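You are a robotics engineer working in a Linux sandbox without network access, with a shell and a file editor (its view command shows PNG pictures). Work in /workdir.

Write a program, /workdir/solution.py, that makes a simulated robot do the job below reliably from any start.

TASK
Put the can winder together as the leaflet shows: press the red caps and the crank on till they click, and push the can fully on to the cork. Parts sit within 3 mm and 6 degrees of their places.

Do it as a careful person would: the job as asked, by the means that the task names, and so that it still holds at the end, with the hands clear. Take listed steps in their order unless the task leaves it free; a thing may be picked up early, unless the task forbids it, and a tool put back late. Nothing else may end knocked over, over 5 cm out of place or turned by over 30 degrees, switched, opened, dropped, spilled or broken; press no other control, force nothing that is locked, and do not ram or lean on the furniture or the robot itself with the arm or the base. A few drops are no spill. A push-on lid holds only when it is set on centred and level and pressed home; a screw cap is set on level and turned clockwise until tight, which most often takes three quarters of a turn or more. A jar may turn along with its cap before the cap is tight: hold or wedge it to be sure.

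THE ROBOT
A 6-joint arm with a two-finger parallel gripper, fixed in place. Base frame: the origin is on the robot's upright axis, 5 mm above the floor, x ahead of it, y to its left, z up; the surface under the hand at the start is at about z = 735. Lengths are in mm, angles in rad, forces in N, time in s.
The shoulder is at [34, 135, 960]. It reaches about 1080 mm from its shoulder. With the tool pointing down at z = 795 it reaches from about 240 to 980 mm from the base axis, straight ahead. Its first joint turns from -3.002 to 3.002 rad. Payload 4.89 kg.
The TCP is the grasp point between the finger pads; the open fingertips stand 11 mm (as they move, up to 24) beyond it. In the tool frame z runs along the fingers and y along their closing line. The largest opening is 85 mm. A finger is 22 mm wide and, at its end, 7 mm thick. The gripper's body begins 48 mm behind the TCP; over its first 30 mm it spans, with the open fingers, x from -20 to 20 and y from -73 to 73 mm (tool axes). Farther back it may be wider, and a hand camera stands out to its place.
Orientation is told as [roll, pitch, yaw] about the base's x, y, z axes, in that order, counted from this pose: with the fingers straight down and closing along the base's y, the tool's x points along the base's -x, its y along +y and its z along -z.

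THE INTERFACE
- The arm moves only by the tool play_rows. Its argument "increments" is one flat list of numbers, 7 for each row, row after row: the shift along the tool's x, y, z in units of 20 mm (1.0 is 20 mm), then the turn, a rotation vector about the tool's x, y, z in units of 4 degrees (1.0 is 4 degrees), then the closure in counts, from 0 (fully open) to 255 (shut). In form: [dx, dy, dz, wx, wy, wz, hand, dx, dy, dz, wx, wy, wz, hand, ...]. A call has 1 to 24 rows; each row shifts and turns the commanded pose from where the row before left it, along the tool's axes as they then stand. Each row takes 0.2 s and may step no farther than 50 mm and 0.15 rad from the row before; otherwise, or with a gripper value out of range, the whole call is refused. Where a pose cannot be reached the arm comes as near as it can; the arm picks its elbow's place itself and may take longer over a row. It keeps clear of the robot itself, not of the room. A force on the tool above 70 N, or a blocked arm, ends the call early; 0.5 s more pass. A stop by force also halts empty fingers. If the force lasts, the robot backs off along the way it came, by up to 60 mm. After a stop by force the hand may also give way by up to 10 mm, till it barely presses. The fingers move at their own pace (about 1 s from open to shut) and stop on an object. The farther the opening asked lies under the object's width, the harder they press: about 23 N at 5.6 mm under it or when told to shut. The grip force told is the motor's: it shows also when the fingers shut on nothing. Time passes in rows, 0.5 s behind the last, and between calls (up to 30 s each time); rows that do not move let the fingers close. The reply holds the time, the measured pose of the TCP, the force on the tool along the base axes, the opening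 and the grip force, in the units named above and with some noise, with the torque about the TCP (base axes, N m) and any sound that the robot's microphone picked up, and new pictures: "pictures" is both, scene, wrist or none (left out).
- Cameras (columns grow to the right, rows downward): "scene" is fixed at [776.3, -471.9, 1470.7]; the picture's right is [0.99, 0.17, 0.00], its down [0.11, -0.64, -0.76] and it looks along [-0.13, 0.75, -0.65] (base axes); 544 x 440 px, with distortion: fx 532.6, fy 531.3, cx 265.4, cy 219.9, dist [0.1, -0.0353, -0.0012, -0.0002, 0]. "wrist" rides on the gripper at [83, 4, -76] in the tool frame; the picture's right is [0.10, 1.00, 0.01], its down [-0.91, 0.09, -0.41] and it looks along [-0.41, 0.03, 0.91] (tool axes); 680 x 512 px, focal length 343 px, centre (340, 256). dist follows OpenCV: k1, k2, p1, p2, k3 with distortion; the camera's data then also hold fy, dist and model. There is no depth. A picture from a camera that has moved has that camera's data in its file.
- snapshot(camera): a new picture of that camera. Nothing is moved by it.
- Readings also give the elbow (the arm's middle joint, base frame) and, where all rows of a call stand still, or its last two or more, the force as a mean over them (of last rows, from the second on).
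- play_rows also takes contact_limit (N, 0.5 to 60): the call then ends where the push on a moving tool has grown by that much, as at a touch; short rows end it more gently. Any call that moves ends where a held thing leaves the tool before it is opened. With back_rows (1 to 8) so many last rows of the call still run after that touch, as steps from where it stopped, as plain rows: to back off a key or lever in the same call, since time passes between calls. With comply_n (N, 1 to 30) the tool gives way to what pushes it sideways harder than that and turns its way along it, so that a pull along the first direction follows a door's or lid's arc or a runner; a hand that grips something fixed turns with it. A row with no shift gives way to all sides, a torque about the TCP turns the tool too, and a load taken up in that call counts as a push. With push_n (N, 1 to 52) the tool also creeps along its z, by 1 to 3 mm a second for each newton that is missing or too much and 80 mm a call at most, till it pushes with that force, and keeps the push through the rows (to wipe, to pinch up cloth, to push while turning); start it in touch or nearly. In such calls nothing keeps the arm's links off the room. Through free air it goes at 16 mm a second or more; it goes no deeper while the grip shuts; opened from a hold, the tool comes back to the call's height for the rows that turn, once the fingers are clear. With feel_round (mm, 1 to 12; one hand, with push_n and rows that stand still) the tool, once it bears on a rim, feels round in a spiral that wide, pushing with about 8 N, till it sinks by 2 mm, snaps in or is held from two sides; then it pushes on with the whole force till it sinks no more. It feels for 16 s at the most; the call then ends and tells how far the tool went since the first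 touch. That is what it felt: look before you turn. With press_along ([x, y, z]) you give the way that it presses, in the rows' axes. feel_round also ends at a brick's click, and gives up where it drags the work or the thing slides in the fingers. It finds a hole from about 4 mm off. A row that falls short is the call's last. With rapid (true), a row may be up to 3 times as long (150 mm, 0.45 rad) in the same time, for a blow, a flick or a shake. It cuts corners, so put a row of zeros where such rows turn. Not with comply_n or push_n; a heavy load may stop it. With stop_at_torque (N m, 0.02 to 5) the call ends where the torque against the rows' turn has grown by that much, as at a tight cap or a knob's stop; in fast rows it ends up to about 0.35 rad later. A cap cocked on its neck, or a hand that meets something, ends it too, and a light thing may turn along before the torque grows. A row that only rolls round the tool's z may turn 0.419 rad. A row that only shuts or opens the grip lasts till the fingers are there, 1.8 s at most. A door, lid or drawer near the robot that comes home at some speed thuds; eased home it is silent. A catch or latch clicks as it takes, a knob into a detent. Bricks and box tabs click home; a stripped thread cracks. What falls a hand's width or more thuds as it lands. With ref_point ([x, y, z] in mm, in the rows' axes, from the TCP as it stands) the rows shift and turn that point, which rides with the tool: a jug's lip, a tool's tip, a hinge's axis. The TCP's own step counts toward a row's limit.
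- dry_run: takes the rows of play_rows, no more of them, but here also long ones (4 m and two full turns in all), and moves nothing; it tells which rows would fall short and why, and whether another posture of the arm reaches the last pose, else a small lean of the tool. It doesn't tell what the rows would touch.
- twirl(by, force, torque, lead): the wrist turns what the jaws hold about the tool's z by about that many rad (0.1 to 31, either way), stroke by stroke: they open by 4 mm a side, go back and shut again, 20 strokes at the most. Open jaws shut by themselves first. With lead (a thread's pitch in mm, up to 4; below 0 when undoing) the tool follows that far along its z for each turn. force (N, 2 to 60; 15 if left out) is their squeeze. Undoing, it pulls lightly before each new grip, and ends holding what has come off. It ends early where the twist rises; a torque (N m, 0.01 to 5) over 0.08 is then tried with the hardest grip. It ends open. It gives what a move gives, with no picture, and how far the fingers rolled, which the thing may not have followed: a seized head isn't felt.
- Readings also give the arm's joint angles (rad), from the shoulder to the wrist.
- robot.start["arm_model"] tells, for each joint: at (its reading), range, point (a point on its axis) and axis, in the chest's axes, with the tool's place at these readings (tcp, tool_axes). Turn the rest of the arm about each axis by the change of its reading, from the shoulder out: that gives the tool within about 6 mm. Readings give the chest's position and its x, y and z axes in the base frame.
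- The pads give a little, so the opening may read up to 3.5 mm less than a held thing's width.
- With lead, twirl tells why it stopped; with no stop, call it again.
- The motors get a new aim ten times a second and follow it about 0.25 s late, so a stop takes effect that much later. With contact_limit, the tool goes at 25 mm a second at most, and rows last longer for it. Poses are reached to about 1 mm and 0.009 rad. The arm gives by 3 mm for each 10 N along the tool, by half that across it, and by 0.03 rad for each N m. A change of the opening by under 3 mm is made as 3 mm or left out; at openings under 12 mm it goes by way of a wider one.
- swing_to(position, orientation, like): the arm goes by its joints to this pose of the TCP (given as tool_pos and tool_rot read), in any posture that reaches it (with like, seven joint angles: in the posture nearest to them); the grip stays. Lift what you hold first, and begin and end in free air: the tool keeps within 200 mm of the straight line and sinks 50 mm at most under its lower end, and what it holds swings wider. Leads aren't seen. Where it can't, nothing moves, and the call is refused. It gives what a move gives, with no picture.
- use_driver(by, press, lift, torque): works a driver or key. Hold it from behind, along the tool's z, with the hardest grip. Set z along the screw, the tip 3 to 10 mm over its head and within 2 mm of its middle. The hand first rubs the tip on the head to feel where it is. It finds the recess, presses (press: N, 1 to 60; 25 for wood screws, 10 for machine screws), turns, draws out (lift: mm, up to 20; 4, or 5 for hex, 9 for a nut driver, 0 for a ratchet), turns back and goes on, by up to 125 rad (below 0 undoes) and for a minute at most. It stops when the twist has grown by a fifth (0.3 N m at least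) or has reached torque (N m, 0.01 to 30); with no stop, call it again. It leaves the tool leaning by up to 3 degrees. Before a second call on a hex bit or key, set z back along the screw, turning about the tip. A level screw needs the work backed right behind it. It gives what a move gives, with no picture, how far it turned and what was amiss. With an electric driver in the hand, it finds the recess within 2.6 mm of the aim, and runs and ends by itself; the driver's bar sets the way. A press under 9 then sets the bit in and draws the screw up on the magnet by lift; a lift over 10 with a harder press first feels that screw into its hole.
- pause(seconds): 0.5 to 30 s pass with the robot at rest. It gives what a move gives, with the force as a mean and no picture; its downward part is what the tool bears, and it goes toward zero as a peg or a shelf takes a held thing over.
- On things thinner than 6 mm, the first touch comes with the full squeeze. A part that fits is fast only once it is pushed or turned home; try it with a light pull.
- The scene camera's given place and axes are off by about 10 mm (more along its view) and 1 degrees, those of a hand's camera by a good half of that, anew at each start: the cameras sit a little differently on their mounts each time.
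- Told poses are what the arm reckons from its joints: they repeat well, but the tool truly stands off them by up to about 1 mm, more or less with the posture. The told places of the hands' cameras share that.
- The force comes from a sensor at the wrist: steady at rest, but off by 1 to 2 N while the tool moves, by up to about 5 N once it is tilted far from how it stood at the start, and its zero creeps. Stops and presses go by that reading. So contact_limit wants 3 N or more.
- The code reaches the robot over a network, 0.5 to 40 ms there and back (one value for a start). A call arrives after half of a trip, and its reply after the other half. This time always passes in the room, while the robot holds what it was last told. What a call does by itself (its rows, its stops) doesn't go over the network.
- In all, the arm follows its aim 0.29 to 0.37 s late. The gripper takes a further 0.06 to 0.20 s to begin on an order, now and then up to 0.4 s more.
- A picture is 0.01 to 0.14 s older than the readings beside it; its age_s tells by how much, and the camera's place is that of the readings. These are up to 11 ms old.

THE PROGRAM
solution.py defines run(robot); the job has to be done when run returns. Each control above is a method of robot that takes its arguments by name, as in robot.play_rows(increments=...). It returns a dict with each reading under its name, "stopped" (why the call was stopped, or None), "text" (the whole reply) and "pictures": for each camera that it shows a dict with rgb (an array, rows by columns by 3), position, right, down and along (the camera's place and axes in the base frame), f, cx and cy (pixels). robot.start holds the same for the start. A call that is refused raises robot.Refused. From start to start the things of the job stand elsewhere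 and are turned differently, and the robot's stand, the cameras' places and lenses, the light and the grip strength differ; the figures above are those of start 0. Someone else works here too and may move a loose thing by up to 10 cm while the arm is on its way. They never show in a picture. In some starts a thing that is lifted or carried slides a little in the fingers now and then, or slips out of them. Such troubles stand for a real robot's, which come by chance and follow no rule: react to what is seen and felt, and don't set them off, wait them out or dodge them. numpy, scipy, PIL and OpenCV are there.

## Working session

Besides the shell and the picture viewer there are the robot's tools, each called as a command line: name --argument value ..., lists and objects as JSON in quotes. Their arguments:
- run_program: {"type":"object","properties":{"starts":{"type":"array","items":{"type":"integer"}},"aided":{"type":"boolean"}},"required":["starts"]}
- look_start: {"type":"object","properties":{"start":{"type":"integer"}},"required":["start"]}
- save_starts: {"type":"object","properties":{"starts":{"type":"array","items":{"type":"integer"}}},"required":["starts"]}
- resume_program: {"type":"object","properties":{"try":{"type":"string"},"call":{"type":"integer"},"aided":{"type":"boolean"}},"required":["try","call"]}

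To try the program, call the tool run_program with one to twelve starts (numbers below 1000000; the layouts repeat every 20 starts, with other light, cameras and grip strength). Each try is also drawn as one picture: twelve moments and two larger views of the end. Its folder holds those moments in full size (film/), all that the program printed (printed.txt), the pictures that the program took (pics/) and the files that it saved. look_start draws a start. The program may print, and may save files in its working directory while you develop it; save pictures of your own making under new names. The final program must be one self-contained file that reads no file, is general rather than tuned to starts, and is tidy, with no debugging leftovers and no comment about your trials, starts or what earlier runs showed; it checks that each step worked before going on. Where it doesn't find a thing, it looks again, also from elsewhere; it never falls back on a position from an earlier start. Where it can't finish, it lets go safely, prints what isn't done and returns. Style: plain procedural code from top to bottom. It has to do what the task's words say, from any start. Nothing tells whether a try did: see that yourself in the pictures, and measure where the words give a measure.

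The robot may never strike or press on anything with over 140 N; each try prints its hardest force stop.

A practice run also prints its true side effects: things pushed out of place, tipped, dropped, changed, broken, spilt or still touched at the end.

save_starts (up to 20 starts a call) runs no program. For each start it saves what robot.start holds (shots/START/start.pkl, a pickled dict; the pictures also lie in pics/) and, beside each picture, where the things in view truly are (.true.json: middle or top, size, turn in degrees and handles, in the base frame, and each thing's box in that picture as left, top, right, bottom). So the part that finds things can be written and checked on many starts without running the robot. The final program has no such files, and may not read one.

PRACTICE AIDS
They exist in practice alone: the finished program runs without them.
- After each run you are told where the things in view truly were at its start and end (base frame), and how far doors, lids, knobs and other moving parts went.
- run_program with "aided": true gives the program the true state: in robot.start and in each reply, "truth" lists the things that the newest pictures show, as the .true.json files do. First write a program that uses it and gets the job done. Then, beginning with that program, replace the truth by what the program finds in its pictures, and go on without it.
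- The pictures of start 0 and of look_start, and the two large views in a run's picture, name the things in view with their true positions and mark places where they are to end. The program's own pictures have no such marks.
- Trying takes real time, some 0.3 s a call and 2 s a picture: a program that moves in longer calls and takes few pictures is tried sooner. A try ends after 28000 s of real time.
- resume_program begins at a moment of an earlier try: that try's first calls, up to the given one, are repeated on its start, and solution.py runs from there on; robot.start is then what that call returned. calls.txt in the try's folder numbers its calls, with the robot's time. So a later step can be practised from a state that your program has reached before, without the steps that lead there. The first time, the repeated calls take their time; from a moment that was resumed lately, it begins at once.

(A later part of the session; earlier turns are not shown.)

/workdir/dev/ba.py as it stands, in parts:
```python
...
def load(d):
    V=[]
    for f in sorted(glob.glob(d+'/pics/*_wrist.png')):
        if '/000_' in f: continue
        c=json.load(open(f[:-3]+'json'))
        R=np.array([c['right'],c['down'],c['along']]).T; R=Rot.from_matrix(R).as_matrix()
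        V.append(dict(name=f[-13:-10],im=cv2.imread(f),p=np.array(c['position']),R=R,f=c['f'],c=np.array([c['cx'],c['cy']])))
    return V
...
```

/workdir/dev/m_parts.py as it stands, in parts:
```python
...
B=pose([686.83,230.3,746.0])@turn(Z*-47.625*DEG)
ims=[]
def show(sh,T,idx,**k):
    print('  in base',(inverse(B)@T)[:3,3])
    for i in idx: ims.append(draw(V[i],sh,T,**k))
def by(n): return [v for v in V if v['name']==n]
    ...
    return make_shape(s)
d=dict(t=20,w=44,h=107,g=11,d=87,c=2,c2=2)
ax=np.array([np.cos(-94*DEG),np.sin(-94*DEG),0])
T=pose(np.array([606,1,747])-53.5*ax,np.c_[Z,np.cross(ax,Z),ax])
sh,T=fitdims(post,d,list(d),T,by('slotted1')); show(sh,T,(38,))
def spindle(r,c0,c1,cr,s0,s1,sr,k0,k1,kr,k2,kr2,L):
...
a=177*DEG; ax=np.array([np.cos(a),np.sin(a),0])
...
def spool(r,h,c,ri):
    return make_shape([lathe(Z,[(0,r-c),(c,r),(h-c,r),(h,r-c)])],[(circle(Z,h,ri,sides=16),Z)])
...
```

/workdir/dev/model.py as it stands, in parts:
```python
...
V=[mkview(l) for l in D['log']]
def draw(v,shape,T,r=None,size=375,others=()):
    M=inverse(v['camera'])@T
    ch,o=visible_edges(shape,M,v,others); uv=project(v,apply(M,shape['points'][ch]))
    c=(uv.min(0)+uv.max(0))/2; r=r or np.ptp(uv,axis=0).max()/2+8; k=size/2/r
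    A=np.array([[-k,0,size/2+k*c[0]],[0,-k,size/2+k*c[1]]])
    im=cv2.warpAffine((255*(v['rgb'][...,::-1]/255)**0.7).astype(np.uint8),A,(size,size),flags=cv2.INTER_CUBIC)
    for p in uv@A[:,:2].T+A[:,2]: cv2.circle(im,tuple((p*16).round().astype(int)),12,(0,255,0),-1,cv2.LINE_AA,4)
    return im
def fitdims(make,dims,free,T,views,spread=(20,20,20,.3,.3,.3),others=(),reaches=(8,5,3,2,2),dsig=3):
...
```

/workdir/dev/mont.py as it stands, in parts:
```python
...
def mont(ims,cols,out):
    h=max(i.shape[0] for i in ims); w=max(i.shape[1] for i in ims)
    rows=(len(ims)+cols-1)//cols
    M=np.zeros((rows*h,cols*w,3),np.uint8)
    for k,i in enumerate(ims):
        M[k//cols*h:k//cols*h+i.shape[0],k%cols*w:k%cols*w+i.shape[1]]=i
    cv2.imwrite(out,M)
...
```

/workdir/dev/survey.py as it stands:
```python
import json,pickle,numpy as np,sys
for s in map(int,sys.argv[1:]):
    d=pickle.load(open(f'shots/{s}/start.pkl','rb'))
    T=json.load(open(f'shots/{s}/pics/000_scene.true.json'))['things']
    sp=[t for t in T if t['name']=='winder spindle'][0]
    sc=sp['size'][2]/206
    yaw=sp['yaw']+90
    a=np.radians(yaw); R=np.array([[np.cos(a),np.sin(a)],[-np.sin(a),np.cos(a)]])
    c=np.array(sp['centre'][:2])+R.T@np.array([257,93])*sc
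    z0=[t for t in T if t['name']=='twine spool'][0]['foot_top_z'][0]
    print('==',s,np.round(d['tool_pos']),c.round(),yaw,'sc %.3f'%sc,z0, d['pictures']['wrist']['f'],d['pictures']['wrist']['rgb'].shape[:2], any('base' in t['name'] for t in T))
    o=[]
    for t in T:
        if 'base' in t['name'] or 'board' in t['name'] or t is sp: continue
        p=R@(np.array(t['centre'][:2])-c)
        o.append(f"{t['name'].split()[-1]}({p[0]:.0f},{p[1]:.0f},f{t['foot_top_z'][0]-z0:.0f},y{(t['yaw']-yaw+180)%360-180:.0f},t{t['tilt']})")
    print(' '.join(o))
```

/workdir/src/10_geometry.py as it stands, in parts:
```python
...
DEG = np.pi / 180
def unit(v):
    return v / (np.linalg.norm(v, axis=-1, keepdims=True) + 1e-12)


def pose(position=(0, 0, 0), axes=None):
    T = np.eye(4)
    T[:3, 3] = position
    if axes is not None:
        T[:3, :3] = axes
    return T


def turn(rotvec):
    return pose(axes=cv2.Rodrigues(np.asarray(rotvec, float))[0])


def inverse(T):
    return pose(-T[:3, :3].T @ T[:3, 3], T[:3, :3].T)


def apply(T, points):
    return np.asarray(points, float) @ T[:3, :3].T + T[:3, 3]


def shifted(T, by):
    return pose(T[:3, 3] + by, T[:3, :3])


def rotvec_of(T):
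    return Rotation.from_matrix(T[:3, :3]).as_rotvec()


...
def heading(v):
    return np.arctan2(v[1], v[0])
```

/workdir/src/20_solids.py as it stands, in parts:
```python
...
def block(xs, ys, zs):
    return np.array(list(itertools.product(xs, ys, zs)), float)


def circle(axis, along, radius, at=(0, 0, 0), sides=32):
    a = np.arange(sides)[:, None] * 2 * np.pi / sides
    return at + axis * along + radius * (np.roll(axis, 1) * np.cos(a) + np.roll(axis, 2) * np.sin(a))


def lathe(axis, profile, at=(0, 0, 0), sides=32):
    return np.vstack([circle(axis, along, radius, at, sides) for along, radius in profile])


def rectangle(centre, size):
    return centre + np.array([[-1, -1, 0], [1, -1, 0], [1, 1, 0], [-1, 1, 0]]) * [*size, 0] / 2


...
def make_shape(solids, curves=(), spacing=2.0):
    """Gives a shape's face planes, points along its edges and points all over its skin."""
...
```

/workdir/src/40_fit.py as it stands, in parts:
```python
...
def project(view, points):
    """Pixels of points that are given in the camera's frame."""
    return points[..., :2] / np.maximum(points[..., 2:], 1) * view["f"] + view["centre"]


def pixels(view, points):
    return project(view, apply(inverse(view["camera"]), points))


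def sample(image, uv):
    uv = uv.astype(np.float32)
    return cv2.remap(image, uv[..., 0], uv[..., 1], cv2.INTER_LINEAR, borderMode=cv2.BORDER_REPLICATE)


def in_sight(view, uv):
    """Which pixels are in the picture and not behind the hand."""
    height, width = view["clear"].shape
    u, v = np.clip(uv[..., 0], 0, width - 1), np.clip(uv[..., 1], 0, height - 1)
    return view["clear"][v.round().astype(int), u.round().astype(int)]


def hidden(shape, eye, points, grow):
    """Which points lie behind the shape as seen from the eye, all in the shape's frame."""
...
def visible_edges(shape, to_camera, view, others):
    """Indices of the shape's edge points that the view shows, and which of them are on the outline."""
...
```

View /workdir/view/a.png

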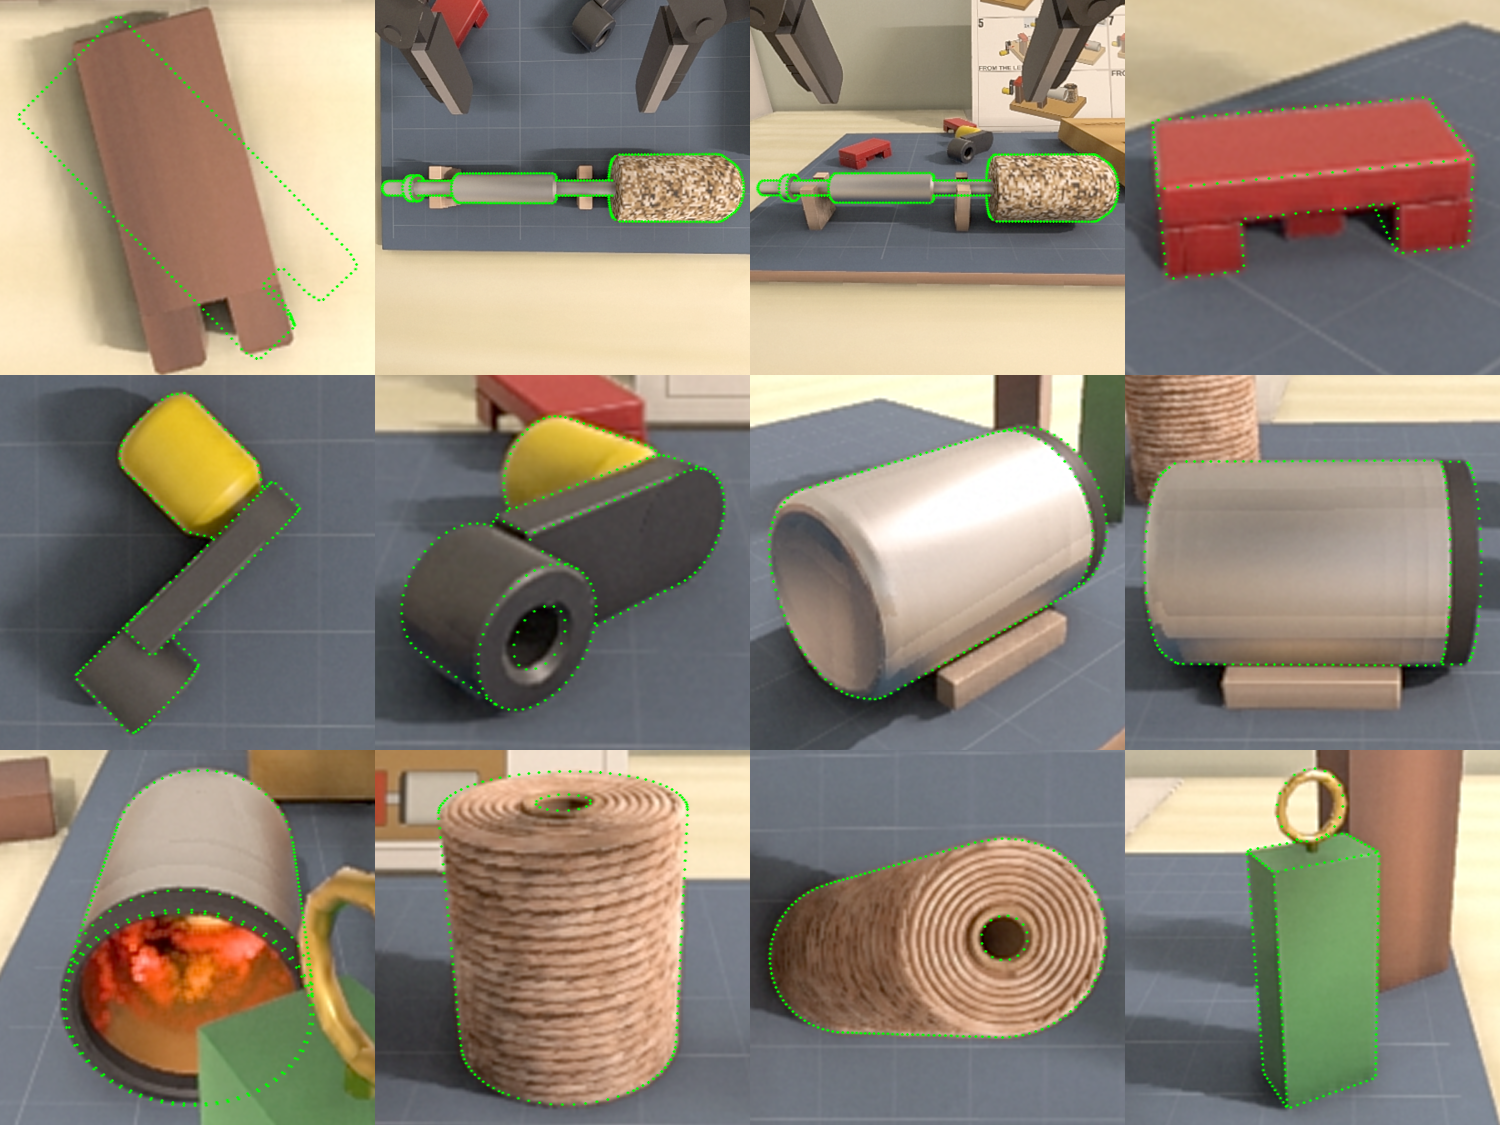

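```bash
cd /workdir/dev; cat > m_parts2.py <<'E'
from model import *
src=open('m_parts.py').read()
exec(src[src.index('B=pose'):src.index("d=dict(t=20")])
d=dict(t=20,w=44,h=107,g=11,d=89,c=2,c2=2)
ax=np.array([np.cos(-122*DEG),np.sin(-122*DEG),0])
T=pose(np.array([606,1,747])-53.5*ax,np.c_[Z,np.cross(ax,Z),ax])
sh,T=fitdims(post,d,list(d),T,by('slotted1')); show(sh,T,(38,40))
def board(L,W,h): return make_shape([block((-L/2,L/2),(-W/2,W/2),(-h,0))],spacing=8)
d=dict(L=800,W=280,h=9)
sh,T=fitdims(board,d,list(d),B@pose([-10,-10,0]),V); show(sh,T,(44,))
def sock(d): return make_shape([block((-50,50),(-50,50),(0,1))],[(rectangle((-95,-40,d),(20.8,44.8)),Z),(rectangle((-5,-40,d),(20.8,44.8)),Z),(rectangle((10,46,d),(28.8,18.8)),Z)])
v=V[1]; 
for c,sz in (((-95,-40),(20.8,44.8)),((10,46),(28.8,18.8))):
    s=make_shape([block((c[0]-1,c[0]+1),(c[1]-1,c[1]+1),(0,1))],[(rectangle((*c,d),sz),Z) for d in(10,30)]); ims.append(draw(v,s,B))
def leaf(x0,x1,y0,y1,z1): return make_shape([np.array([[x,y+k,z] for x in(x0,x1) for y,z in((y0,-8),(y1,z1)) for k in(0,0.5)])],spacing=8)
d=dict(x0=-10-210,x1=-10+210,y0=245-96,y1=245+40,z1=256)
sh,T=fitdims(leaf,d,list(d),B,V[44:]+V[:4],spread=[1e-4]*6,reaches=(25,20,15,8,4,2),dsig=30); show(sh,T,(44,45))
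ims.append(cv2.resize(V[34]['rgb'][::-1,::-1,::-1][140:240,170:310],(375,268),interpolation=cv2.INTER_CUBIC))
mont(ims,4,'/workdir/view/a.png')
E
time python3 m_parts2.py; grep -l leaflet ../shots/*/pics/*.true.json | while read f; do python3 -c "
import json,sys,numpy as np
T=json.load(open('$f'))['things']; l=[t for t in T if 'leaflet' in t['name']][0]; b=[t for t in T if 'base' in t['name'] or 'board' in t['name']]
if b and 'scene' in '$f':
  b=b[0];a=np.radians(b['yaw']); R=np.array([[np.cos(a),np.sin(a)],[-np.sin(a),np.cos(a)]]); print('$f',b['name'],b['size'],l['size'],(R@(np.array(l['centre'])-b['centre'])[:2]).round(),l['yaw']-b['yaw'])"; done
```

```text
{'t': 19.78, 'w': 43.83, 'h': 105.64, 'g': 10.71, 'd': 86.76, 'c': 1.11, 'c2': 2.12} q 0.87 med 0.15
  at [634.756  44.187 746.605] mid [605.553   0.172 746.694] eul [-25.964 -89.892  82.401] size [ 19.78   43.827 105.644]
  in base [ 102.393 -163.906    0.605]
{'L': 798.88, 'W': 279.46, 'h': 8.46} q 0.74 med 0.23
  at [672.679 231.029 745.369] mid [672.676 231.027 741.138] eul [ -0.053   0.019 -47.62 ] size [798.883 279.46    8.462]
  in base [-10.076  -9.963  -0.631]
{'x0': -220.33, 'x1': 194.22, 'y0': 150.96, 'y1': 297.8, 'z1': 256.53} q 0.67 med 0.48
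  at [686.838 230.263 746.037] mid [843.975 391.341 870.267] eul [ -0.01    0.008 -47.612] size [414.554 147.343 264.534]
  in base [ 0.033 -0.019  0.037]
../shots/4/pics/000_scene.true.json winder base [228.0, 152.0, 77.0] [420.0, 193.0, 265.0] [  5. 238.] 0.0
real	0m3.928s
user	0m3.831s
sys	0m0.259s
```

View /workdir/view/a.png

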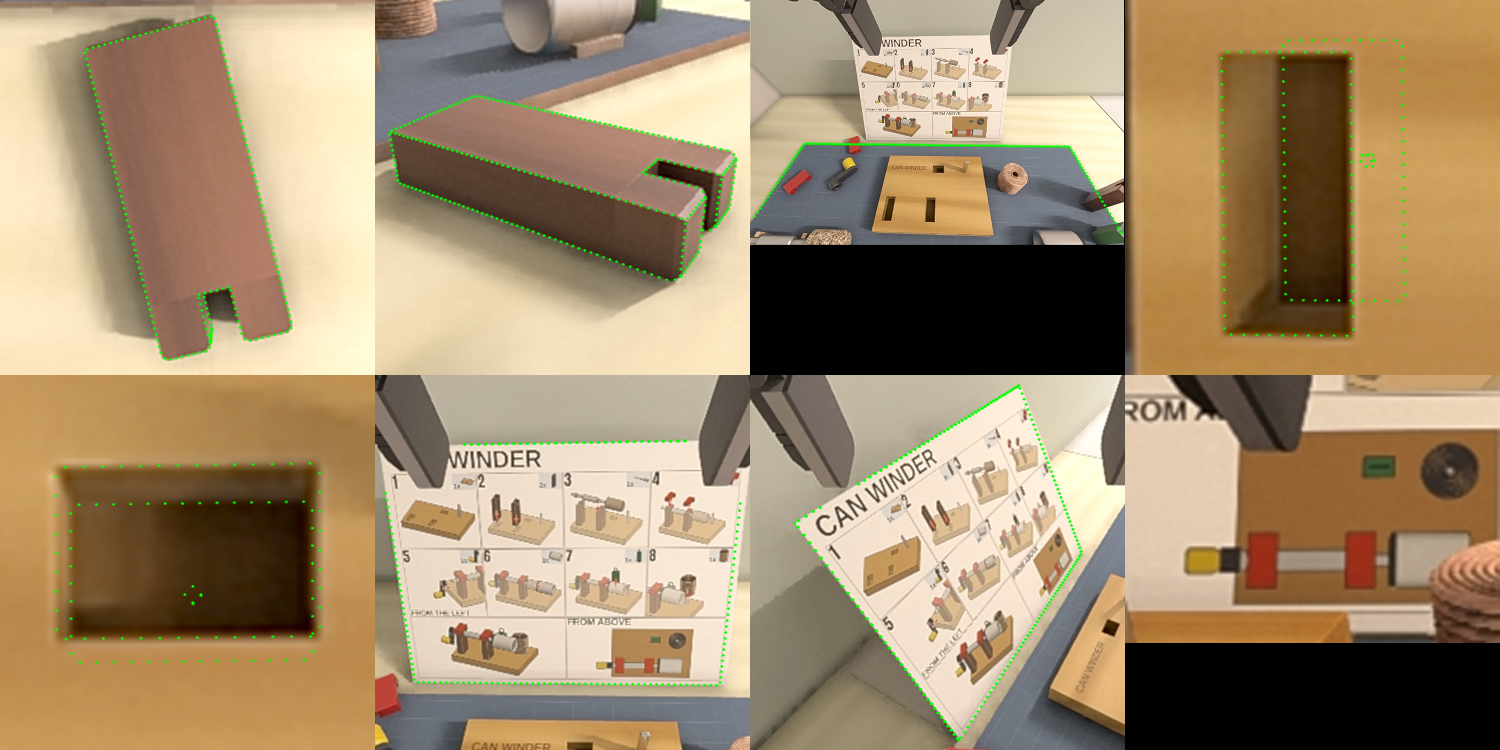

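save_starts --starts '[20,21,22,23,24,25,26,27,28,29,30,31,32,33,34,35,36,37,38,39]'

```text
shots/20: start.pkl, pics/000_scene.true.json, pics/000_wrist.true.json
shots/21: start.pkl, pics/000_scene.true.json, pics/000_wrist.true.json
shots/22: start.pkl, pics/000_scene.true.json, pics/000_wrist.true.json
shots/23: start.pkl, pics/000_scene.true.json, pics/000_wrist.true.json
shots/24: start.pkl, pics/000_scene.true.json, pics/000_wrist.true.json
shots/25: start.pkl, pics/000_scene.true.json, pics/000_wrist.true.json
shots/26: start.pkl, pics/000_scene.true.json, pics/000_wrist.true.json
shots/27: start.pkl, pics/000_scene.true.json, pics/000_wrist.true.json
shots/28: start.pkl, pics/000_scene.true.json, pics/000_wrist.true.json
shots/29: start.pkl, pics/000_scene.true.json, pics/000_wrist.true.json
shots/30: start.pkl, pics/000_scene.true.json, pics/000_wrist.true.json
shots/31: start.pkl, pics/000_scene.true.json, pics/000_wrist.true.json
shots/32: start.pkl, pics/000_scene.true.json, pics/000_wrist.true.json
shots/33: start.pkl, pics/000_scene.true.json, pics/000_wrist.true.json
shots/34: start.pkl, pics/000_scene.true.json, pics/000_wrist.true.json
shots/35: start.pkl, pics/000_scene.true.json, pics/000_wrist.true.json
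shots/36: start.pkl, pics/000_scene.true.json, pics/000_wrist.true.json
shots/37: start.pkl, pics/000_scene.true.json, pics/000_wrist.true.json
shots/38: start.pkl, pics/000_scene.true.json, pics/000_wrist.true.json
shots/39: start.pkl, pics/000_scene.true.json, pics/000_wrist.true.json
```

```bash
cd /workdir; python3 dev/survey.py $(seq 20 39) | cut -c1-250 | sed 's/(512, 680)//; s/spool([^)]*t0) //; s/,t0//g; s/,f0//g'
```

```text
== 20 [ 466.  342. 1090.] [693. 321.] -45.0 sc 1.000 743.0 317.2  True
post(-16,-115,y112) post(400,-3,f-8,y-126) can(222,-88,f-2,y90,t90) guide(310,-27,y8) cap(-111,-114,y-105) cap(-396,52,f-8,y27,t13) crank(-211,29,y46,t90)
== 21 [ 385.  298. 1076.] [591. 435.] -40.0 sc 1.010 750.0 334.7  True
post(318,-104,y169) post(215,-230,f-9,y126,t90) can(223,-91,f-3,y90,t90) guide(334,-63,y158) cap(-246,-17,y23) cap(-343,110,y159) crank(-195,31,y50,t90)
== 22 [ 559.   39. 1006.] [541. 418.] -42.0 sc 1.068 754.0 302.3  True
post(317,16,y-86) post(11,-133,y-105) can(235,-96,f-3,y90,t90) guide(329,-34,y66) cap(-273,-47,y-110) cap(-116,-162,f-9,y-54,t11) crank(-225,55,y104,t90)
== 23 [ 617.  -36. 1004.] [745. 361.] -34.0 sc 1.039 749.0 341.4  True
post(469,-162,f-9,y32,t90) post(143,-181,y159) can(230,-207,f-2,y77,t90) guide(346,-186,y51) cap(-341,62,y158) cap(-191,79,y-83) crank(-188,6,y-144,t90)
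== 24 [ 547.  122. 1019.] [ 628. -128.] -87.0 sc 1.024 745.0 349.4  True
post(244,-21,y-146) post(150,-128,y82) can(226,-92,f-3,y90,t90) guide(296,-30,y-52) cap(-321,78,y-8) cap(-403,90,f-9,y46,t11) crank(-223,20,y98,t90) leaflet(4,236,f-9,y0)
== 25 [ 416.  413. 1005.] [689. 302.] -49.0 sc 1.068 743.0 357.3  True
post(39,-221,f-9,y165,t90) post(324,-128,y-96) can(235,-93,f-3,y90,t90) guide(316,-53,y168) cap(-383,14,y-111) cap(-276,109,y-156) crank(-229,52,f-1,y-117,t90)
== 26 [ 559.   43. 1038.] [636. 481.] -38.0 sc 1.078 753.0 361.4  False
post(386,-8,y-56) post(353,53,y87) can(237,-93,f-3,y90,t90) guide(310,-45,y-99) cap(-368,-21,y91) cap(-159,-41,y28) crank(-231,45,y175,t90)
== 27 [ 627.  -38. 1011.] [745. 342.] -47.0 sc 1.000 741.0 302.7  False
post(391,10,f-9,y68) post(318,90,y170) can(220,-90,f-3,y90,t90) guide(301,-57,y-141) cap(-243,-20,y59) cap(-394,30,f-9,y-111,t12) crank(-212,37,y91,t90)
== 28 [ 481. -104. 1059.] [705. 268.] -49.0 sc 1.029 754.0 338.2  False
post(248,-32,y-45) post(179,-207,f-9,y127,t90) can(228,-90,f-3,y90,t90) guide(333,-58,y-155) cap(-394,-27,f-9,y-63,t16) cap(-300,-16,y69) crank(-208,30,y20,t90)
== 29 [ 147.  601. 1057.] [ 79. 596.] 137.0 sc 1.005 739.0 307.7  False
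post(-857,-85,y116) post(-825,-206,y9) can(-738,-102,f-3,y-90,t90) guide(-805,-154,y170) cap(-211,-163,y-104) cap(-225,-254,y-16) crank(-322,-204,y-136,t90)
== 30 [ 243.  463. 1077.] [630. 385.] -41.0 sc 1.053 740.0 333.4  False
post(63,-115,y178) post(447,-0,f-9,y-30) can(232,-89,f-3,y90,t90) guide(349,-60,y147) cap(-323,63,y68) cap(-414,-12,f-9,y-171,t28) crank(-210,15,y64,t90)
== 31 [ 136.  533. 1037.] [587. 389.] -44.0 sc 1.053 756.0 365.1  False
post(120,-210,f-9,y89,t90) post(370,-32,y-176) can(234,-95,f-3,y90,t90) guide(318,-28,y-32) cap(-344,11,y39) cap(-289,121,y54) crank(-204,35,y85,t90)
== 32 [ 408.  341. 1002.] [660. 413.] -40.0 sc 1.015 739.0 323.8  True
post(224,78,y-42) post(286,114,y-81) can(223,-85,f-2,y90,t90) guide(328,-37,y-177) cap(-346,103,y120) cap(-270,137,f-8,y-81,t22) crank(-201,51,y59,t90)
== 33 [206. 380. 999.] [687. 228.] -48.0 sc 1.078 746.0 342.3  False
post(360,-9,y123) post(108,-206,f-9,y-69,t90) can(237,-91,f-3,y90,t90) guide(339,-69,y30) cap(-351,15,y-32) cap(-245,122,y27) crank(-244,38,y-135,t90)
== 34 [ 607.  176. 1022.] [746. 433.] -51.0 sc 1.073 756.0 351.0  True
post(310,-279,y165) post(293,-405,y142) can(152,-366,f-2,y59,t90) guide(278,-368,y-156) cap(-311,27,y-155) cap(-264,-47,y82) crank(-168,-7,y-6,t90) leaflet(132,48,f-9,y-33)
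== 35 [ 379.  340. 1066.] [275. 580.] -7.0 sc 1.010 753.0 368.3  True
post(247,-19,y-69) post(75,-116,y-165) can(223,-87,f-3,y90,t90) guide(308,-19,y108) cap(-244,-158,f-9,y-40,t11) cap(-418,-24,f-8,y101) crank(-204,27,y31,t90)
== 36 [ 162.  410. 1016.] [734. 294.] -47.0 sc 1.005 748.0 347.6  False
post(275,-124,y168) post(333,92,y-12) can(222,-84,f-3,y90,t90) guide(296,-40,y-96) cap(-322,47,y101) cap(-264,135,f-8,y-133,t11) crank(-225,29,y-136,t90)
== 37 [ 542.  237. 1020.] [577. 422.] -42.0 sc 1.044 756.0 313.9  True
post(103,-125,y140) post(355,28,y55) can(231,-94,f-3,y89,t90) guide(319,-51,y8) cap(-265,32,y4) cap(-385,40,y154) crank(-200,37,f-1,y78,t90)
== 38 [ 557.  -63. 1091.] [ 622. -171.] 269.0 sc 1.024 740.0 363.9  True
post(125,-247,f-9,y-48,t90) post(253,225,f-9,y99,t90) can(225,-93,f-3,y90,t90) guide(304,-27,y13) cap(-69,-136,y-24) cap(-362,-18,y14) crank(-208,26,y81,t90) leaflet(-9,240,f-9,y0)
== 39 [ 545.  132. 1055.] [645. 357.] -40.0 sc 1.058 759.0 308.8  True
post(352,-19,y-127) post(310,-112,y39) can(235,-95,f-3,y90,t90) guide(352,-69,y33) cap(-319,56,y-176) cap(-222,-35,y61) crank(-207,51,y-89,t90)
```

```bash
cd /workdir; cat > src/00_head.py <<'E'
"""Puts the can winder together in the leaflet's order: posts, spindle, caps, crank, can, guide, spool.

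Everything is found by fitting solid models to the hand camera's pictures. Lengths are in mm.
"""

import itertools
from types import SimpleNamespace

import cv2
import numpy as np
from scipy.spatial import ConvexHull
from scipy.spatial.transform import Rotation
E
cat > src/30_kit.py <<'E'


# ---------------------------------------------------------------- the kit
# Nominal sizes; the kit at hand is measured and they are scaled to it. The base's frame has x along the
# spindle toward the can and z = 0 on the work board. A part's frame is parallel to it once the part is mounted.

SLAB_TOP, SOCKET_FLOOR, BOARD_THICKNESS = 30, 10, 9
POST_SOCKETS, GUIDE_SOCKET, SPOOL_PIN = ((-95, -40), (-5, -40)), (10, 46), (75, 42)
POST_HEIGHT, SLOT_FLOOR, SHAFT_RADIUS, CAP_SKIRT, PIN_TOP = 106.5, 87, 5, 9.7, 80.5
COLLAR_FACE, SLEEVE_MIDDLE, CORK_START, CORK_END, CRANK_THROW = 17.7, 82, 152.2, 221.8, 45
BASE_ON_BOARD, SPINDLE_CRADLE, CAN_CRADLE = (10, 10, 0), (-376.5, -90.5, 25), (249, -85, 25)


def kit_shapes(scale):
    knob = (0, 0, -CRANK_THROW)
    prongs = [np.vstack([block((-10, 10), (k * 5.4, k * 22), (SLOT_FLOOR, POST_HEIGHT - 2.7)),
                         block((-8.5, 8.5), (k * 6.9, k * 20.5), (POST_HEIGHT,))]) for k in (-1, 1)]
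    sockets = [rectangle((*at, SLAB_TOP), (20.7, 44.7)) for at in POST_SOCKETS]
    sockets.append(rectangle((*GUIDE_SOCKET, SLAB_TOP), (28.6, 18.7)))
    forks = [block((x - 4, x + 4), ys, (-25, top)) + SPINDLE_CRADLE
             for x in (37, 133) for ys, top in (((-17, -5.5), 4), ((-5.5, 5.5), -5.5), ((5.5, 17), 4))]
    rails = [block((-20, 20), (k * 17, k * 25), (-25, -18)) + CAN_CRADLE for k in (-1, 1)]
    designs = {
        "base": ([block((-120, 120), (-80, 80), (6.2, SLAB_TOP)),
                  lathe(Z, [(SLAB_TOP, 5), (PIN_TOP - 2, 5), (PIN_TOP, 3.5)], (*SPOOL_PIN, 0), 16)],
                 [(loop, Z) for loop in sockets], 3),
        "board": ([block((-400, 400), (-140, 140), (-BOARD_THICKNESS, 0))], [], 8),
        "cradles": (forks + rails, [], 2),
        "post": ([block((-10, 10), (-22, 22), (0, SLOT_FLOOR))] + prongs, [], 2),
        "spindle": ([lathe(X, [(0, 3.5), (1.5, SHAFT_RADIUS), (CORK_START, SHAFT_RADIUS)], sides=16),
                     lathe(X, [(COLLAR_FACE, 8.8), (22.3, 8.8)], sides=20),
                     lathe(X, [(49, 8.4), (50.5, 9.9), (113.5, 9.9), (115, 8.4)], sides=20),
                     lathe(X, [(CORK_START, 19.5), (154.2, 21.5), (215.3, 21.5), (CORK_END, 17.3)])], [], 2),
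        "cap": ([block((-13.4, 13.4), (-25.4, 25.4), (CAP_SKIRT, 16.6))]
                + [block((-13.4, 13.4), (k * 12.8, k * 25.4), (0, CAP_SKIRT)) for k in (-1, 1)], [], 2),
        "crank": ([lathe(X, [(0, 12), (-19.5, 12)], sides=24),
                   np.vstack([block((-10, -19.2), (-11.6, 11.6), (-7,)),
                              lathe(X, [(-10, 11.6), (-19.2, 11.6)], knob, 24)]),
                   lathe(X, [(-19.2, 8.3), (-25.2, 12.1), (-48.6, 12.1), (-51.2, 9.3)], knob, 24)],
                  [(circle(X, 0, 5.8, sides=16), X), (circle(X, -19.5, 5.8, sides=16), -X)], 2),
        "can": ([lathe(X, [(0, 25), (69.3, 25), (72, 23.2)])],
                [(circle(X, 6.5, 25.05), None), (circle(X, 0, 21.8), -X)], 2),
        "guide": ([block((-14, 14), (-8.9, 8.9), (0, 69.7)),
                   lathe(Y, [(-1, 9), (0, 9.6), (1, 9)], (0, 0, 81.8), 20)], [], 2),
        "spool": ([lathe(Z, [(0, 25.4), (0.6, 26), (59, 26), (59.6, 25.4)])],
                  [(circle(Z, 59.6, 6, sides=16), Z), (circle(Z, 0, 6, sides=16), -Z)], 2),
    }
    shapes = {name: make_shape([s * scale for s in solids], [(c * scale, n) for c, n in curves], spacing)
              for name, (solids, curves, spacing) in designs.items()}
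    sheet = np.vstack([block((-210, 210), (0, 1), (0,)), block((-210, 210), (147, 148), (265,))])
    shapes["leaflet"] = make_shape([sheet], spacing=5)
    return shapes
E
cat > src/50_arm.py <<'E'


# ---------------------------------------------------------------- the arm and what is in its way

TOOL_DOWN = pose(axes=np.diag([-1.0, 1.0, -1.0]))
FULL_OPENING = 85


def arm_sizes(start):
    model = start["arm_model"]
    points, axes = np.array(model["point"]), np.array(model["axis"])
    across = axes[1]
    links = [np.linalg.norm(np.cross(points[b] - points[a], across)) for a, b in ((1, 3), (3, 4))]
    return SimpleNamespace(origin=points[0] + start["chest position"], length=sum(links),
                           offset=(points[5] - points[0]) @ across, wrist=abs((points[6] - points[5]) @ axes[5]),
                           tool=(np.array(model["tcp"]) - points[5]) @ axes[6], roll=model["range"][6][1])


def arm_posture(job, position, pointing):
    """How far the arm is stretched for a tool that points this way, and the direction of its last link."""
    arm = job.arm
    wrist = position - arm.tool * pointing - arm.origin
    swing = heading(wrist) - np.arcsin(min(1, arm.offset / np.hypot(*wrist[:2])))
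    across = np.array([-np.sin(swing), np.cos(swing), 0])
    link = unit(np.cross(pointing, across))
    return np.linalg.norm(wrist - arm.wrist * link - arm.offset * across), link


def wrist_roll(job, T):
    link = arm_posture(job, T[:3, 3], T[:3, 2])[1]
    return np.arctan2(T[:3, 1] @ link, -T[:3, 0] @ link)


def spare_reach(job, T):
    return job.arm.length - arm_posture(job, T[:3, 3], T[:3, 2])[0]


def reachable(job, T):
    return 12 < spare_reach(job, T) < 0.72 * job.arm.length and abs(wrist_roll(job, T)) < job.arm.roll - 0.15


def drawn_in(job, T):
    """The pose, moved toward the robot if it is beyond reach."""
    inward = unit((job.arm.origin - T[:3, 3]) * [1, 1, 0])
    for _ in range(3):
        T = shifted(T, inward * max(0, 10 - spare_reach(job, T)))
    return T


def straight_path(job, start, end, step=45):
    """Poses, one for each row, from start to end; the wrist turns the way that keeps it inside its range."""
    rolls = wrist_roll(job, start), wrist_roll(job, end)
    count = 1
    while True:
        path = [start]
        for t in np.arange(1, count) / count:
            between = start * (1 - t) + end * t
            position, pointing, roll = between[:3, 3], unit(between[:3, 2]), np.interp(t, (0, 1), rolls)
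            link = arm_posture(job, position, pointing)[1]
            x = -np.cos(roll) * link - np.sin(roll) * np.cross(pointing, link)
            path.append(drawn_in(job, pose(position, np.c_[x, np.cross(pointing, x), pointing])))
        path.append(end)
        steps = [inverse(a) @ b for a, b in zip(path, path[1:])]
        excess = max(max(np.linalg.norm(s[:3, 3]) / step, np.linalg.norm(rotvec_of(s)) / 0.14) for s in steps)
        if excess <= 1 or count > 150:
            return path[1:]
        count = max(count + 1, int(count * excess))


def fingertip(opening):
    """How far the fingertips stand beyond the TCP; they swing forward as they close."""
    return min(24, np.sqrt(57.2 ** 2 - (opening / 2 - 5) ** 2) - 32.2)


def hand_boxes(opening):
    """The hand as boxes (lowest corner, highest corner) in the tool's frame, the fingers first."""
    tip, gap = fingertip(opening), opening / 2
    boxes = []
    for half, inner, outer, back, front in ((11, gap, gap + 8, tip - 7, tip), (11, gap, gap + 15, tip - 38, tip - 7),
                                            (19, gap, gap + 23, tip - 50, tip - 38),
                                            (20, gap - 15, gap + 32, -80, min(tip - 50, -35))):
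        boxes += [[(-half, inner, back), (half, outer, front)], [(-half, -outer, back), (half, -inner, front)]]
    boxes += [[(-20, -64, -105), (20, 64, -48)], [(-42, -42, -200), (42, 42, -76)],
              [(-66, -22, -120), (-30, 22, -55)], [(55, -27, -125), (116, 27, -62)],
              [(-65, -65, -310), (65, 65, -185)]]
    return np.array(boxes, float)


def box_corners(boxes):
    picks = np.array(list(itertools.product((0, 1), repeat=3)))
    return boxes[:, picks, np.arange(3)]


def bodies(job, but=()):
    """Shape and pose of all things whose place is known."""
    return [(thing.shape, thing.pose) for thing in job.things
            if thing.pose is not None and thing is not job.held and not any(thing is other for other in but)]


def obstacles(job, but=()):
    return np.vstack([np.zeros((0, 3))] + [apply(T, shape["skin"]) for shape, T in bodies(job, but)])


def clearance(T, boxes, points):
    """Least distance, up to 40 mm, between the points and the boxes that ride with the pose T."""
    local = apply(inverse(T), points)
    least = 40.0
    local = local[((local > boxes[:, 0].min(0) - least) & (local < boxes[:, 1].max(0) + least)).all(1)]
    for low, high in boxes:
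        beyond = np.maximum(low - local, local - high).clip(0)
        least = np.sqrt((beyond ** 2).sum(1).min(initial=least ** 2))
    return least


def ground_height(job, points, rim=0):
    """Height of the work board or else of the table under the points."""
    local = apply(inverse(job.board), points)
    on_board = (abs(local[..., :2]) < job.shapes["board"]["high"][:2] + rim).all(-1)
    return job.board[2, 3] - np.where(on_board, 0, BOARD_THICKNESS * job.scale)


def ground_clearance(job, T, boxes):
    corners = apply(T, box_corners(boxes))
    return (corners[..., 2] - ground_height(job, corners, rim=3)).min()


def read(job, reply):
    job.reply = reply
    job.tool = pose(reply["tool_pos"], Rotation.from_euler("xyz", reply["tool_rot"]).as_matrix()) @ TOOL_DOWN


def play(job, path, rest=0, pictures=None, **options):
    """Runs the tool along a path and lets it rest for some rows. Tells whether it went all the way."""
    poses = [job.tool] + path + [(path or [job.tool])[-1]] * rest
    steps = [inverse(a) @ b for a, b in zip(poses, poses[1:])]
    rows = np.array([[*step[:3, 3] / 20, *rotvec_of(step) / (4 * DEG), job.closure] for step in steps])
    for first in range(0, len(rows), 24):
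        if pictures and first + 24 >= len(rows):
            options["pictures"] = pictures
        read(job, job.robot.play_rows(increments=rows[first:first + 24].ravel().tolist(), **options))
        if job.reply["stopped"]:
            return False
    return True


def move(job, target, step=45, **options):
    return play(job, straight_path(job, job.tool, target, step), **options)


def settle(job, target):
    """Moves to a nearby pose and takes out what error is left."""
    for _ in range(4):
        error = inverse(job.tool) @ target
        if np.linalg.norm(error[:3, 3]) < 0.25 and np.linalg.norm(rotvec_of(error)) < 0.003:
            break
        if not move(job, target, step=15, rest=1):
            return False
    return True


def route(job, start, end, height):
    """A path that goes up to a height, across and down."""
    corners = [start] + [drawn_in(job, shifted(T, Z * max(0, height - T[2, 3]))) for T in (start, end)] + [end]
    return [T for a, b in zip(corners, corners[1:]) if not np.allclose(a, b, atol=1e-3) for T in straight_path(job, a, b)]
E
cat > src/60_views.py <<'E'


# ---------------------------------------------------------------- looking


def make_view(picture):
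    axes = Rotation.from_matrix(np.array([picture["right"], picture["down"], picture["along"]]).T).as_matrix()
    rgb, f, centre = picture["rgb"], picture["f"], np.array([picture["cx"], picture["cy"]]) - 0.5
    if picture.get("dist") is not None:
        lens = np.array([[f, 0, centre[0]], [0, picture["fy"], centre[1]], [0, 0, 1]])
        plain = np.array([[f, 0, centre[0]], [0, f, centre[1]], [0, 0, 1]])
        rgb = cv2.undistort(rgb, lens, np.asarray(picture["dist"], float), None, plain)
    clear = np.zeros(rgb.shape[:2], bool)
    clear[5:-5, 5:-5] = True
    told = pose(picture["position"], axes)
    return dict(told=told, camera=told, f=f, centre=centre, clear=clear,
                tones=cv2.GaussianBlur(rgb.astype(np.float32), (0, 0), 0.7))


def correct_view(job, view, margin=3):
    """Applies the camera's calibration to a hand view and blanks out the fingers."""
    view["camera"] = view["told"] @ job.camera_error
    clear = np.zeros(view["clear"].shape, np.uint8)
    clear[5:-5, 5:-5] = 1
    for corners in box_corners(hand_boxes(view["opening"])[:8] + [[-margin], [margin]]):
        cv2.fillConvexPoly(clear, cv2.convexHull(pixels(view, apply(view["tool"], corners)).astype(np.int32)), 0)
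    view["clear"] = clear > 0
    return view


def hand_view(job):
    """What the hand camera sees now."""
    if "wrist" not in (job.reply.get("pictures") or {}):
        play(job, [], rest=1, pictures="wrist")
    view = make_view(job.reply["pictures"]["wrist"])
    view.update(tool=job.tool, opening=job.reply["grip_width"])
    return correct_view(job, view)


def aimed_at(job, target, distance, bearing, dip):
    """The tool pose from which the hand camera looks at the target along a bearing, dipped below the level."""
    sight = job.mount[:3, 2]
    T = turn(Z * bearing) @ turn(Y * (dip - np.arctan2(sight[2], -sight[0]))) @ TOOL_DOWN
    camera = T @ job.mount
    return shifted(T, target - camera[:3, 2] * distance - camera[:3, 3])


def grid(xs, ys):
    x, y = np.meshgrid(xs, ys)
    return np.dstack([x, y, np.zeros(x.shape)])
E
cat > src/70_survey.py <<'E'


# ---------------------------------------------------------------- finding the work place

TABLE_HEIGHT_GUESS = 738


def rough_board(job, views):
    """Rough pose of the work board: the long dark blue patch on the table, its y axis away from the robot."""
    cell = 10
    cells = grid(np.arange(-700, 1400, cell), np.arange(-1300, 1300, cell)) + Z * (TABLE_HEIGHT_GUESS + BOARD_THICKNESS)
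    votes, counts = 0, 0
    for view in views:
        red, green, blue = np.log(view["tones"] + 8).transpose(2, 0, 1)
        uv = pixels(view, cells)
        seen = in_sight(view, uv)
        blueness = sample(blue + 0.5 * green - 1.7 * red, uv)
        dull, deep = np.percentile(blueness[seen], (40, 97))
        votes, counts = votes + seen * (np.clip((blueness - dull) / (deep - dull), 0, 1) - 0.3), counts + seen
    votes = (votes / np.maximum(counts, 1)).astype(np.float32)
    offsets = grid(*[np.arange(-480, 481, cell)] * 2)
    half = job.shapes["board"]["high"][:2]
    trials = []
    for yaw in np.arange(0, 180, 2) * DEG:
        local = apply(turn(-Z * yaw), offsets)[..., :2]
        stencil = 2.0 * (abs(local) < half).all(2) - (abs(local) < half + 50).all(2)
        stencil[(abs(local) < job.shapes["base"]["high"][:2]).all(2)] = -1
        match = cv2.filter2D(votes, -1, stencil, borderType=cv2.BORDER_CONSTANT)
        trials.append((match.max(), pose(cells.reshape(-1, 3)[match.argmax()]) @ turn(Z * yaw)))
    board = max(trials, key=lambda trial: trial[0])[1]
    return board if board[:3, 1] @ board[:3, 3] > 0 else board @ turn(Z * np.pi)
E
cat > dev/env.py <<'E'
import glob,json,pickle,sys,time,os
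for _f in sorted(glob.glob('/workdir/src/*.py')): exec(compile(open(_f).read(),_f,'exec'))
sys.path.insert(0,'/workdir/dev'); from mont import mont
np.set_printoptions(suppress=True,linewidth=200,precision=2)
cv2.setNumThreads(1)
def true_base(s):
    for k in (s%20,s%20+20):
        for c in('scene','wrist'):
            for t in json.load(open(f'/workdir/shots/{k}/pics/000_{c}.true.json'))['things']:
                if t['name']=='winder base': return pose([*t['centre'][:2],t['foot_top_z'][0]])@turn(Z*t['yaw']*DEG),t['size'][0]/240
    return None,None
def draw(v,items,r=None,size=375,others=(),text=None,full=False):
    U=[]
    for shape,T in items:
        M=inverse(v['camera'])@T
        ch,o=visible_edges(shape,M,v,others); U.append(project(v,apply(M,shape['points'][ch])))
    uv=np.vstack(U)
    box=pixels(v,apply(items[0][1],items[0][0]['corners']))
    c=(box.min(0)+box.max(0))/2; r=r or min(340,np.ptp(box,axis=0).max()/2+12); h=size
    if full: c=v['centre']; r=340; h=size*512//680
    k=size/2/r
    A=np.array([[-k,0,size/2+k*c[0]],[0,-k,h/2+k*c[1]]])
    im=cv2.warpAffine((255*(v['tones'][...,::-1]/255)**0.8).astype(np.uint8),A,(size,h),flags=cv2.INTER_CUBIC)
    for p in uv@A[:,:2].T+A[:,2]: cv2.circle(im,tuple((p*16).round().astype(int)),10,(0,255,0),-1,cv2.LINE_AA,4)
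    if text: cv2.putText(im,text,(3,14),0,0.5,(0,255,255),1)
    return im
E
cat > dev/t_board.py <<'E'
from env import *
t=time.time(); sh=kit_shapes(0.965); print(time.time()-t,{k:(len(s['points']),len(s['skin']),sum(map(len,s['planes']))) for k,s in sh.items()})
out=[]
for s in range(40):
    d=pickle.load(open(f'/workdir/shots/{s}/start.pkl','rb'))
    job=SimpleNamespace(shapes=sh,camera_error=np.eye(4)); read(job,d)
    B=rough_board(job,[make_view(d['pictures']['scene']),correct_view(job,hand_view(job),10)])@pose(BASE_ON_BOARD)
    T,sc=true_base(s)
    if T is None: out.append(f'{s}? {B[:2,3].round()} {heading(B[:3,0])/DEG:.0f}'); continue
    E=inverse(T)@B; out.append(f'{s} {E[:2,3].round()} {heading(E[:3,0])/DEG:.0f}')
print(' | '.join(out)); print(arm_sizes(d))
E
cd dev; time python3 t_board.py
```

```text
0.46423983573913574 {'base': (962, 1526, 40), 'board': (524, 585, 6), 'cradles': (544, 316, 48), 'post': (452, 598, 26), 'spindle': (2816, 962, 216), 'cap': (230, 246, 18), 'crank': (980, 324, 117), 'can': (1440, 706, 66), 'guide': (328, 331, 48), 'spool': (1248, 641, 98), 'leaflet': (584, 1120, 6)}
0 [ 2. 14.] -1 | 1 [-24.   2.] -0 | 2 [ 8. 12.] -0 | 3 [2. 1.] -1 | 4 [12. -6.] 1 | 5 [-0. -5.] -1 | 6 [8. 5.] -0 | 7? [754. 360.] -46 | 8? [694. 249.] -48 | 9? [594. 391.] -42 | 10? [614. 391.] -42 | 11 [-3. 14.] -0 | 12 [20. -2.] -0 | 13 [ 5. 19.] -0 | 14 [ 1. -4.] -0 | 15 [ 4. 20.] 3 | 16 [24. 17.] 1 | 17 [-8. 34.] -2 | 18 [10. 10.] -1 | 19 [-5. -9.] -0 | 20 [15.  0.] 1 | 21 [-1. 22.] -0 | 22 [ -8. -15.] -0 | 23 [ 16. -12.] 1 | 24 [-18.  -4.] 1 | 25 [14. -4.] -1 | 26 [-22.  -6.] -0 | 27? [744. 330.] -46 | 28? [714. 249.] -50 | 29? [594. 371.] -42 | 30? [614. 371.] -42 | 31 [  4. -21.] -0 | 32 [ 6. -1.] -0 | 33 [19.  6.] -0 | 34 [ 20. -16.] 2 | 35 [ 7. -0.] 1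 | 36 [11.  2.] 1 | 37 [5. 5.] -0 | 38 [10. -0.] -1 | 39 [ 2. -3.] -0
namespace(origin=array([ 59.9,   0. , 959.9]), length=np.float64(816.9750867119687), offset=np.float64(134.00033), wrist=np.float64(100.01156000000006), tool=np.float64(242.08997), roll=3.05433)
real	0m13.979s
user	0m13.178s
sys	0m0.430s
```

```bash
cd /workdir; cat >> src/50_arm.py <<'E'


def moving_boxes(job, opening):
    """The hand and what it holds."""
    boxes = hand_boxes(opening)
    if job.held is None:
        return [(np.eye(4), boxes)]
    return [(np.eye(4), boxes), (job.hold, np.array([[s.min(0), s.max(0)] for s in job.held.shape["solids"]]))]


def plan_route(job, start, end, opening):
    """The lowest route that keeps clear of things, or else the one that keeps clearest."""
    points, movers = obstacles(job), moving_boxes(job, opening)

    def room(T):
        return min(min(clearance(T @ offset, boxes, points), ground_clearance(job, T @ offset, boxes))
                   for offset, boxes in movers)

    ends = [(T, room(T) - 1) for T in (start, end)]
    trials = []
    for height in max(start[2, 3], end[2, 3]) + np.arange(0, 260, 20):
        path = route(job, start, end, height)
        shortfall = 0
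        for a, b in zip([start] + path, path):
            for T in straight_path(job, a, b, step=20):
                wanted = min([22] + [least + 0.5 * np.linalg.norm((T - E)[:2, 3]) + 50 * abs(T - E)[:3, :3].max()
                                     for E, least in ends])
                shortfall = max(shortfall, wanted - room(T))
        if shortfall == 0:
            return path
        trials.append((shortfall, height, path))
    return min(trials)[2]


def travel(job, target, **options):
    opening = max(job.reply["grip_width"], FULL_OPENING * (1 - job.closure / 255))
    return play(job, plan_route(job, job.tool, target, opening), rest=1, **options)
E
cat >> src/60_views.py <<'E'


def viewpoint(job, target, distance, bearing, dip, lowest=15, subject=None):
    """A free, reachable pose with an open line of sight to the target, as like the one asked for as may be."""
    points = obstacles(job)
    changes = itertools.product((0, 30, 60, 110), np.arange(-165, 181, 15), np.arange(-40, 21, 10))
    for farther, swung, dipped in sorted(changes, key=lambda c: (c[0] / 40) ** 2 + (c[1] / 30) ** 2 + (c[2] / 12) ** 2):
        if not 20 * DEG <= dip + dipped * DEG <= 90 * DEG:
            continue
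        T = aimed_at(job, target, distance + farther, bearing + swung * DEG, dip + dipped * DEG)
        boxes = hand_boxes(FULL_OPENING)
        if not (reachable(job, T) and inside_room(job, T) and ground_clearance(job, T, boxes) > lowest):
            continue
        line = np.array([(T @ job.mount)[:3, 3], target])
        lines = [(shape, apply(inverse(placed), line)) for shape, placed in bodies(job, but=[subject])]
        if subject is not None and any(hidden(shape, eye, aim[None], 3)[0] for shape, (eye, aim) in lines):
            continue
        if clearance(T, boxes, points) > 15:
            return T
    return None


def inside_room(job, T):
    """Whether the wrist stays over the work place, off the walls beside and behind it."""
    x, y, _ = apply(inverse(job.board) @ T, (0, 0, -job.arm.tool))
    return x > -500 and y < 270


def look_at(job, target, distance, bearing, dip, **limits):
    """A list with one view of the target, or an empty one. The bearing is counted from the board's x axis."""
    T = viewpoint(job, target, distance, bearing * DEG + heading(job.board[:3, 0]), dip * DEG, **limits)
    if T is None:
        return []
    travel(job, T, pictures="wrist")
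    return [hand_view(job)]
E
cat >> src/70_survey.py <<'E'


def make_thing(job, kind, T=None):
    thing = SimpleNamespace(kind=kind, shape=job.shapes[kind], pose=T, mounted=False)
    job.things.append(thing)
    return thing


SURVEY = (  # aim on the board, distance, bearing and dip in degrees
    ((10, 10, 30), 430, 90, 65), ((-300, 0, 0), 400, 135, 65), ((-300, 0, 0), 380, 80, 75),
    ((10, 10, 30), 270, 10, 50), ((10, 10, 30), 215, 90, 80), ((10, 10, 30), 270, 90, 40),
    ((10, 10, 30), 270, 170, 50), ((250, -20, 0), 420, 90, 70), ((330, 0, 0), 420, 20, 70))


def survey_views(job):
    views = []
    for aim, distance, bearing, dip in SURVEY:
        views += look_at(job, apply(job.board, aim), distance, bearing, dip, lowest=135)
    return views
E
cat > dev/build.sh <<'E'
#!/bin/bash
# build.sh [extra files]: solution.py = src/* + extras
cd /workdir; cat src/*.py "$@" > solution.py; python3 -m py_compile solution.py
E
chmod +x dev/build.sh
cat > dev/x_collect.py <<'E'


def run(robot):
    import pickle
    job=SimpleNamespace(robot=robot,arm=arm_sizes(robot.start),scale=0.965,shapes=kit_shapes(0.965),camera_error=np.eye(4),closure=0,things=[],held=None)
    read(job,robot.start)
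    first=hand_view(job); job.mount=inverse(job.tool)@first['camera']
    job.board=rough_board(job,[make_view(robot.start['pictures']['scene']),correct_view(job,first,10)])
    for x in(-90,90): make_thing(job,'leaflet',job.board@pose((x,120,-9)))
    views=survey_views(job)
    for v in views: v['tones']=v['tones'].astype(np.float16)
    pickle.dump(dict(views=views,board=job.board,mount=job.mount,arm=vars(job.arm),truth=robot.start['truth'],truth2=job.reply['truth']),open('survey.pkl','wb'))
    print(len(views))
E
dev/build.sh dev/x_collect.py; df -h /workdir | tail -1; free -g | head -2
```

```text
/dev/vda        252G  1.6G   80G   2% /
               total        used        free      shared  buff/cache   available
Mem:               3           0           3           0           0           3
```

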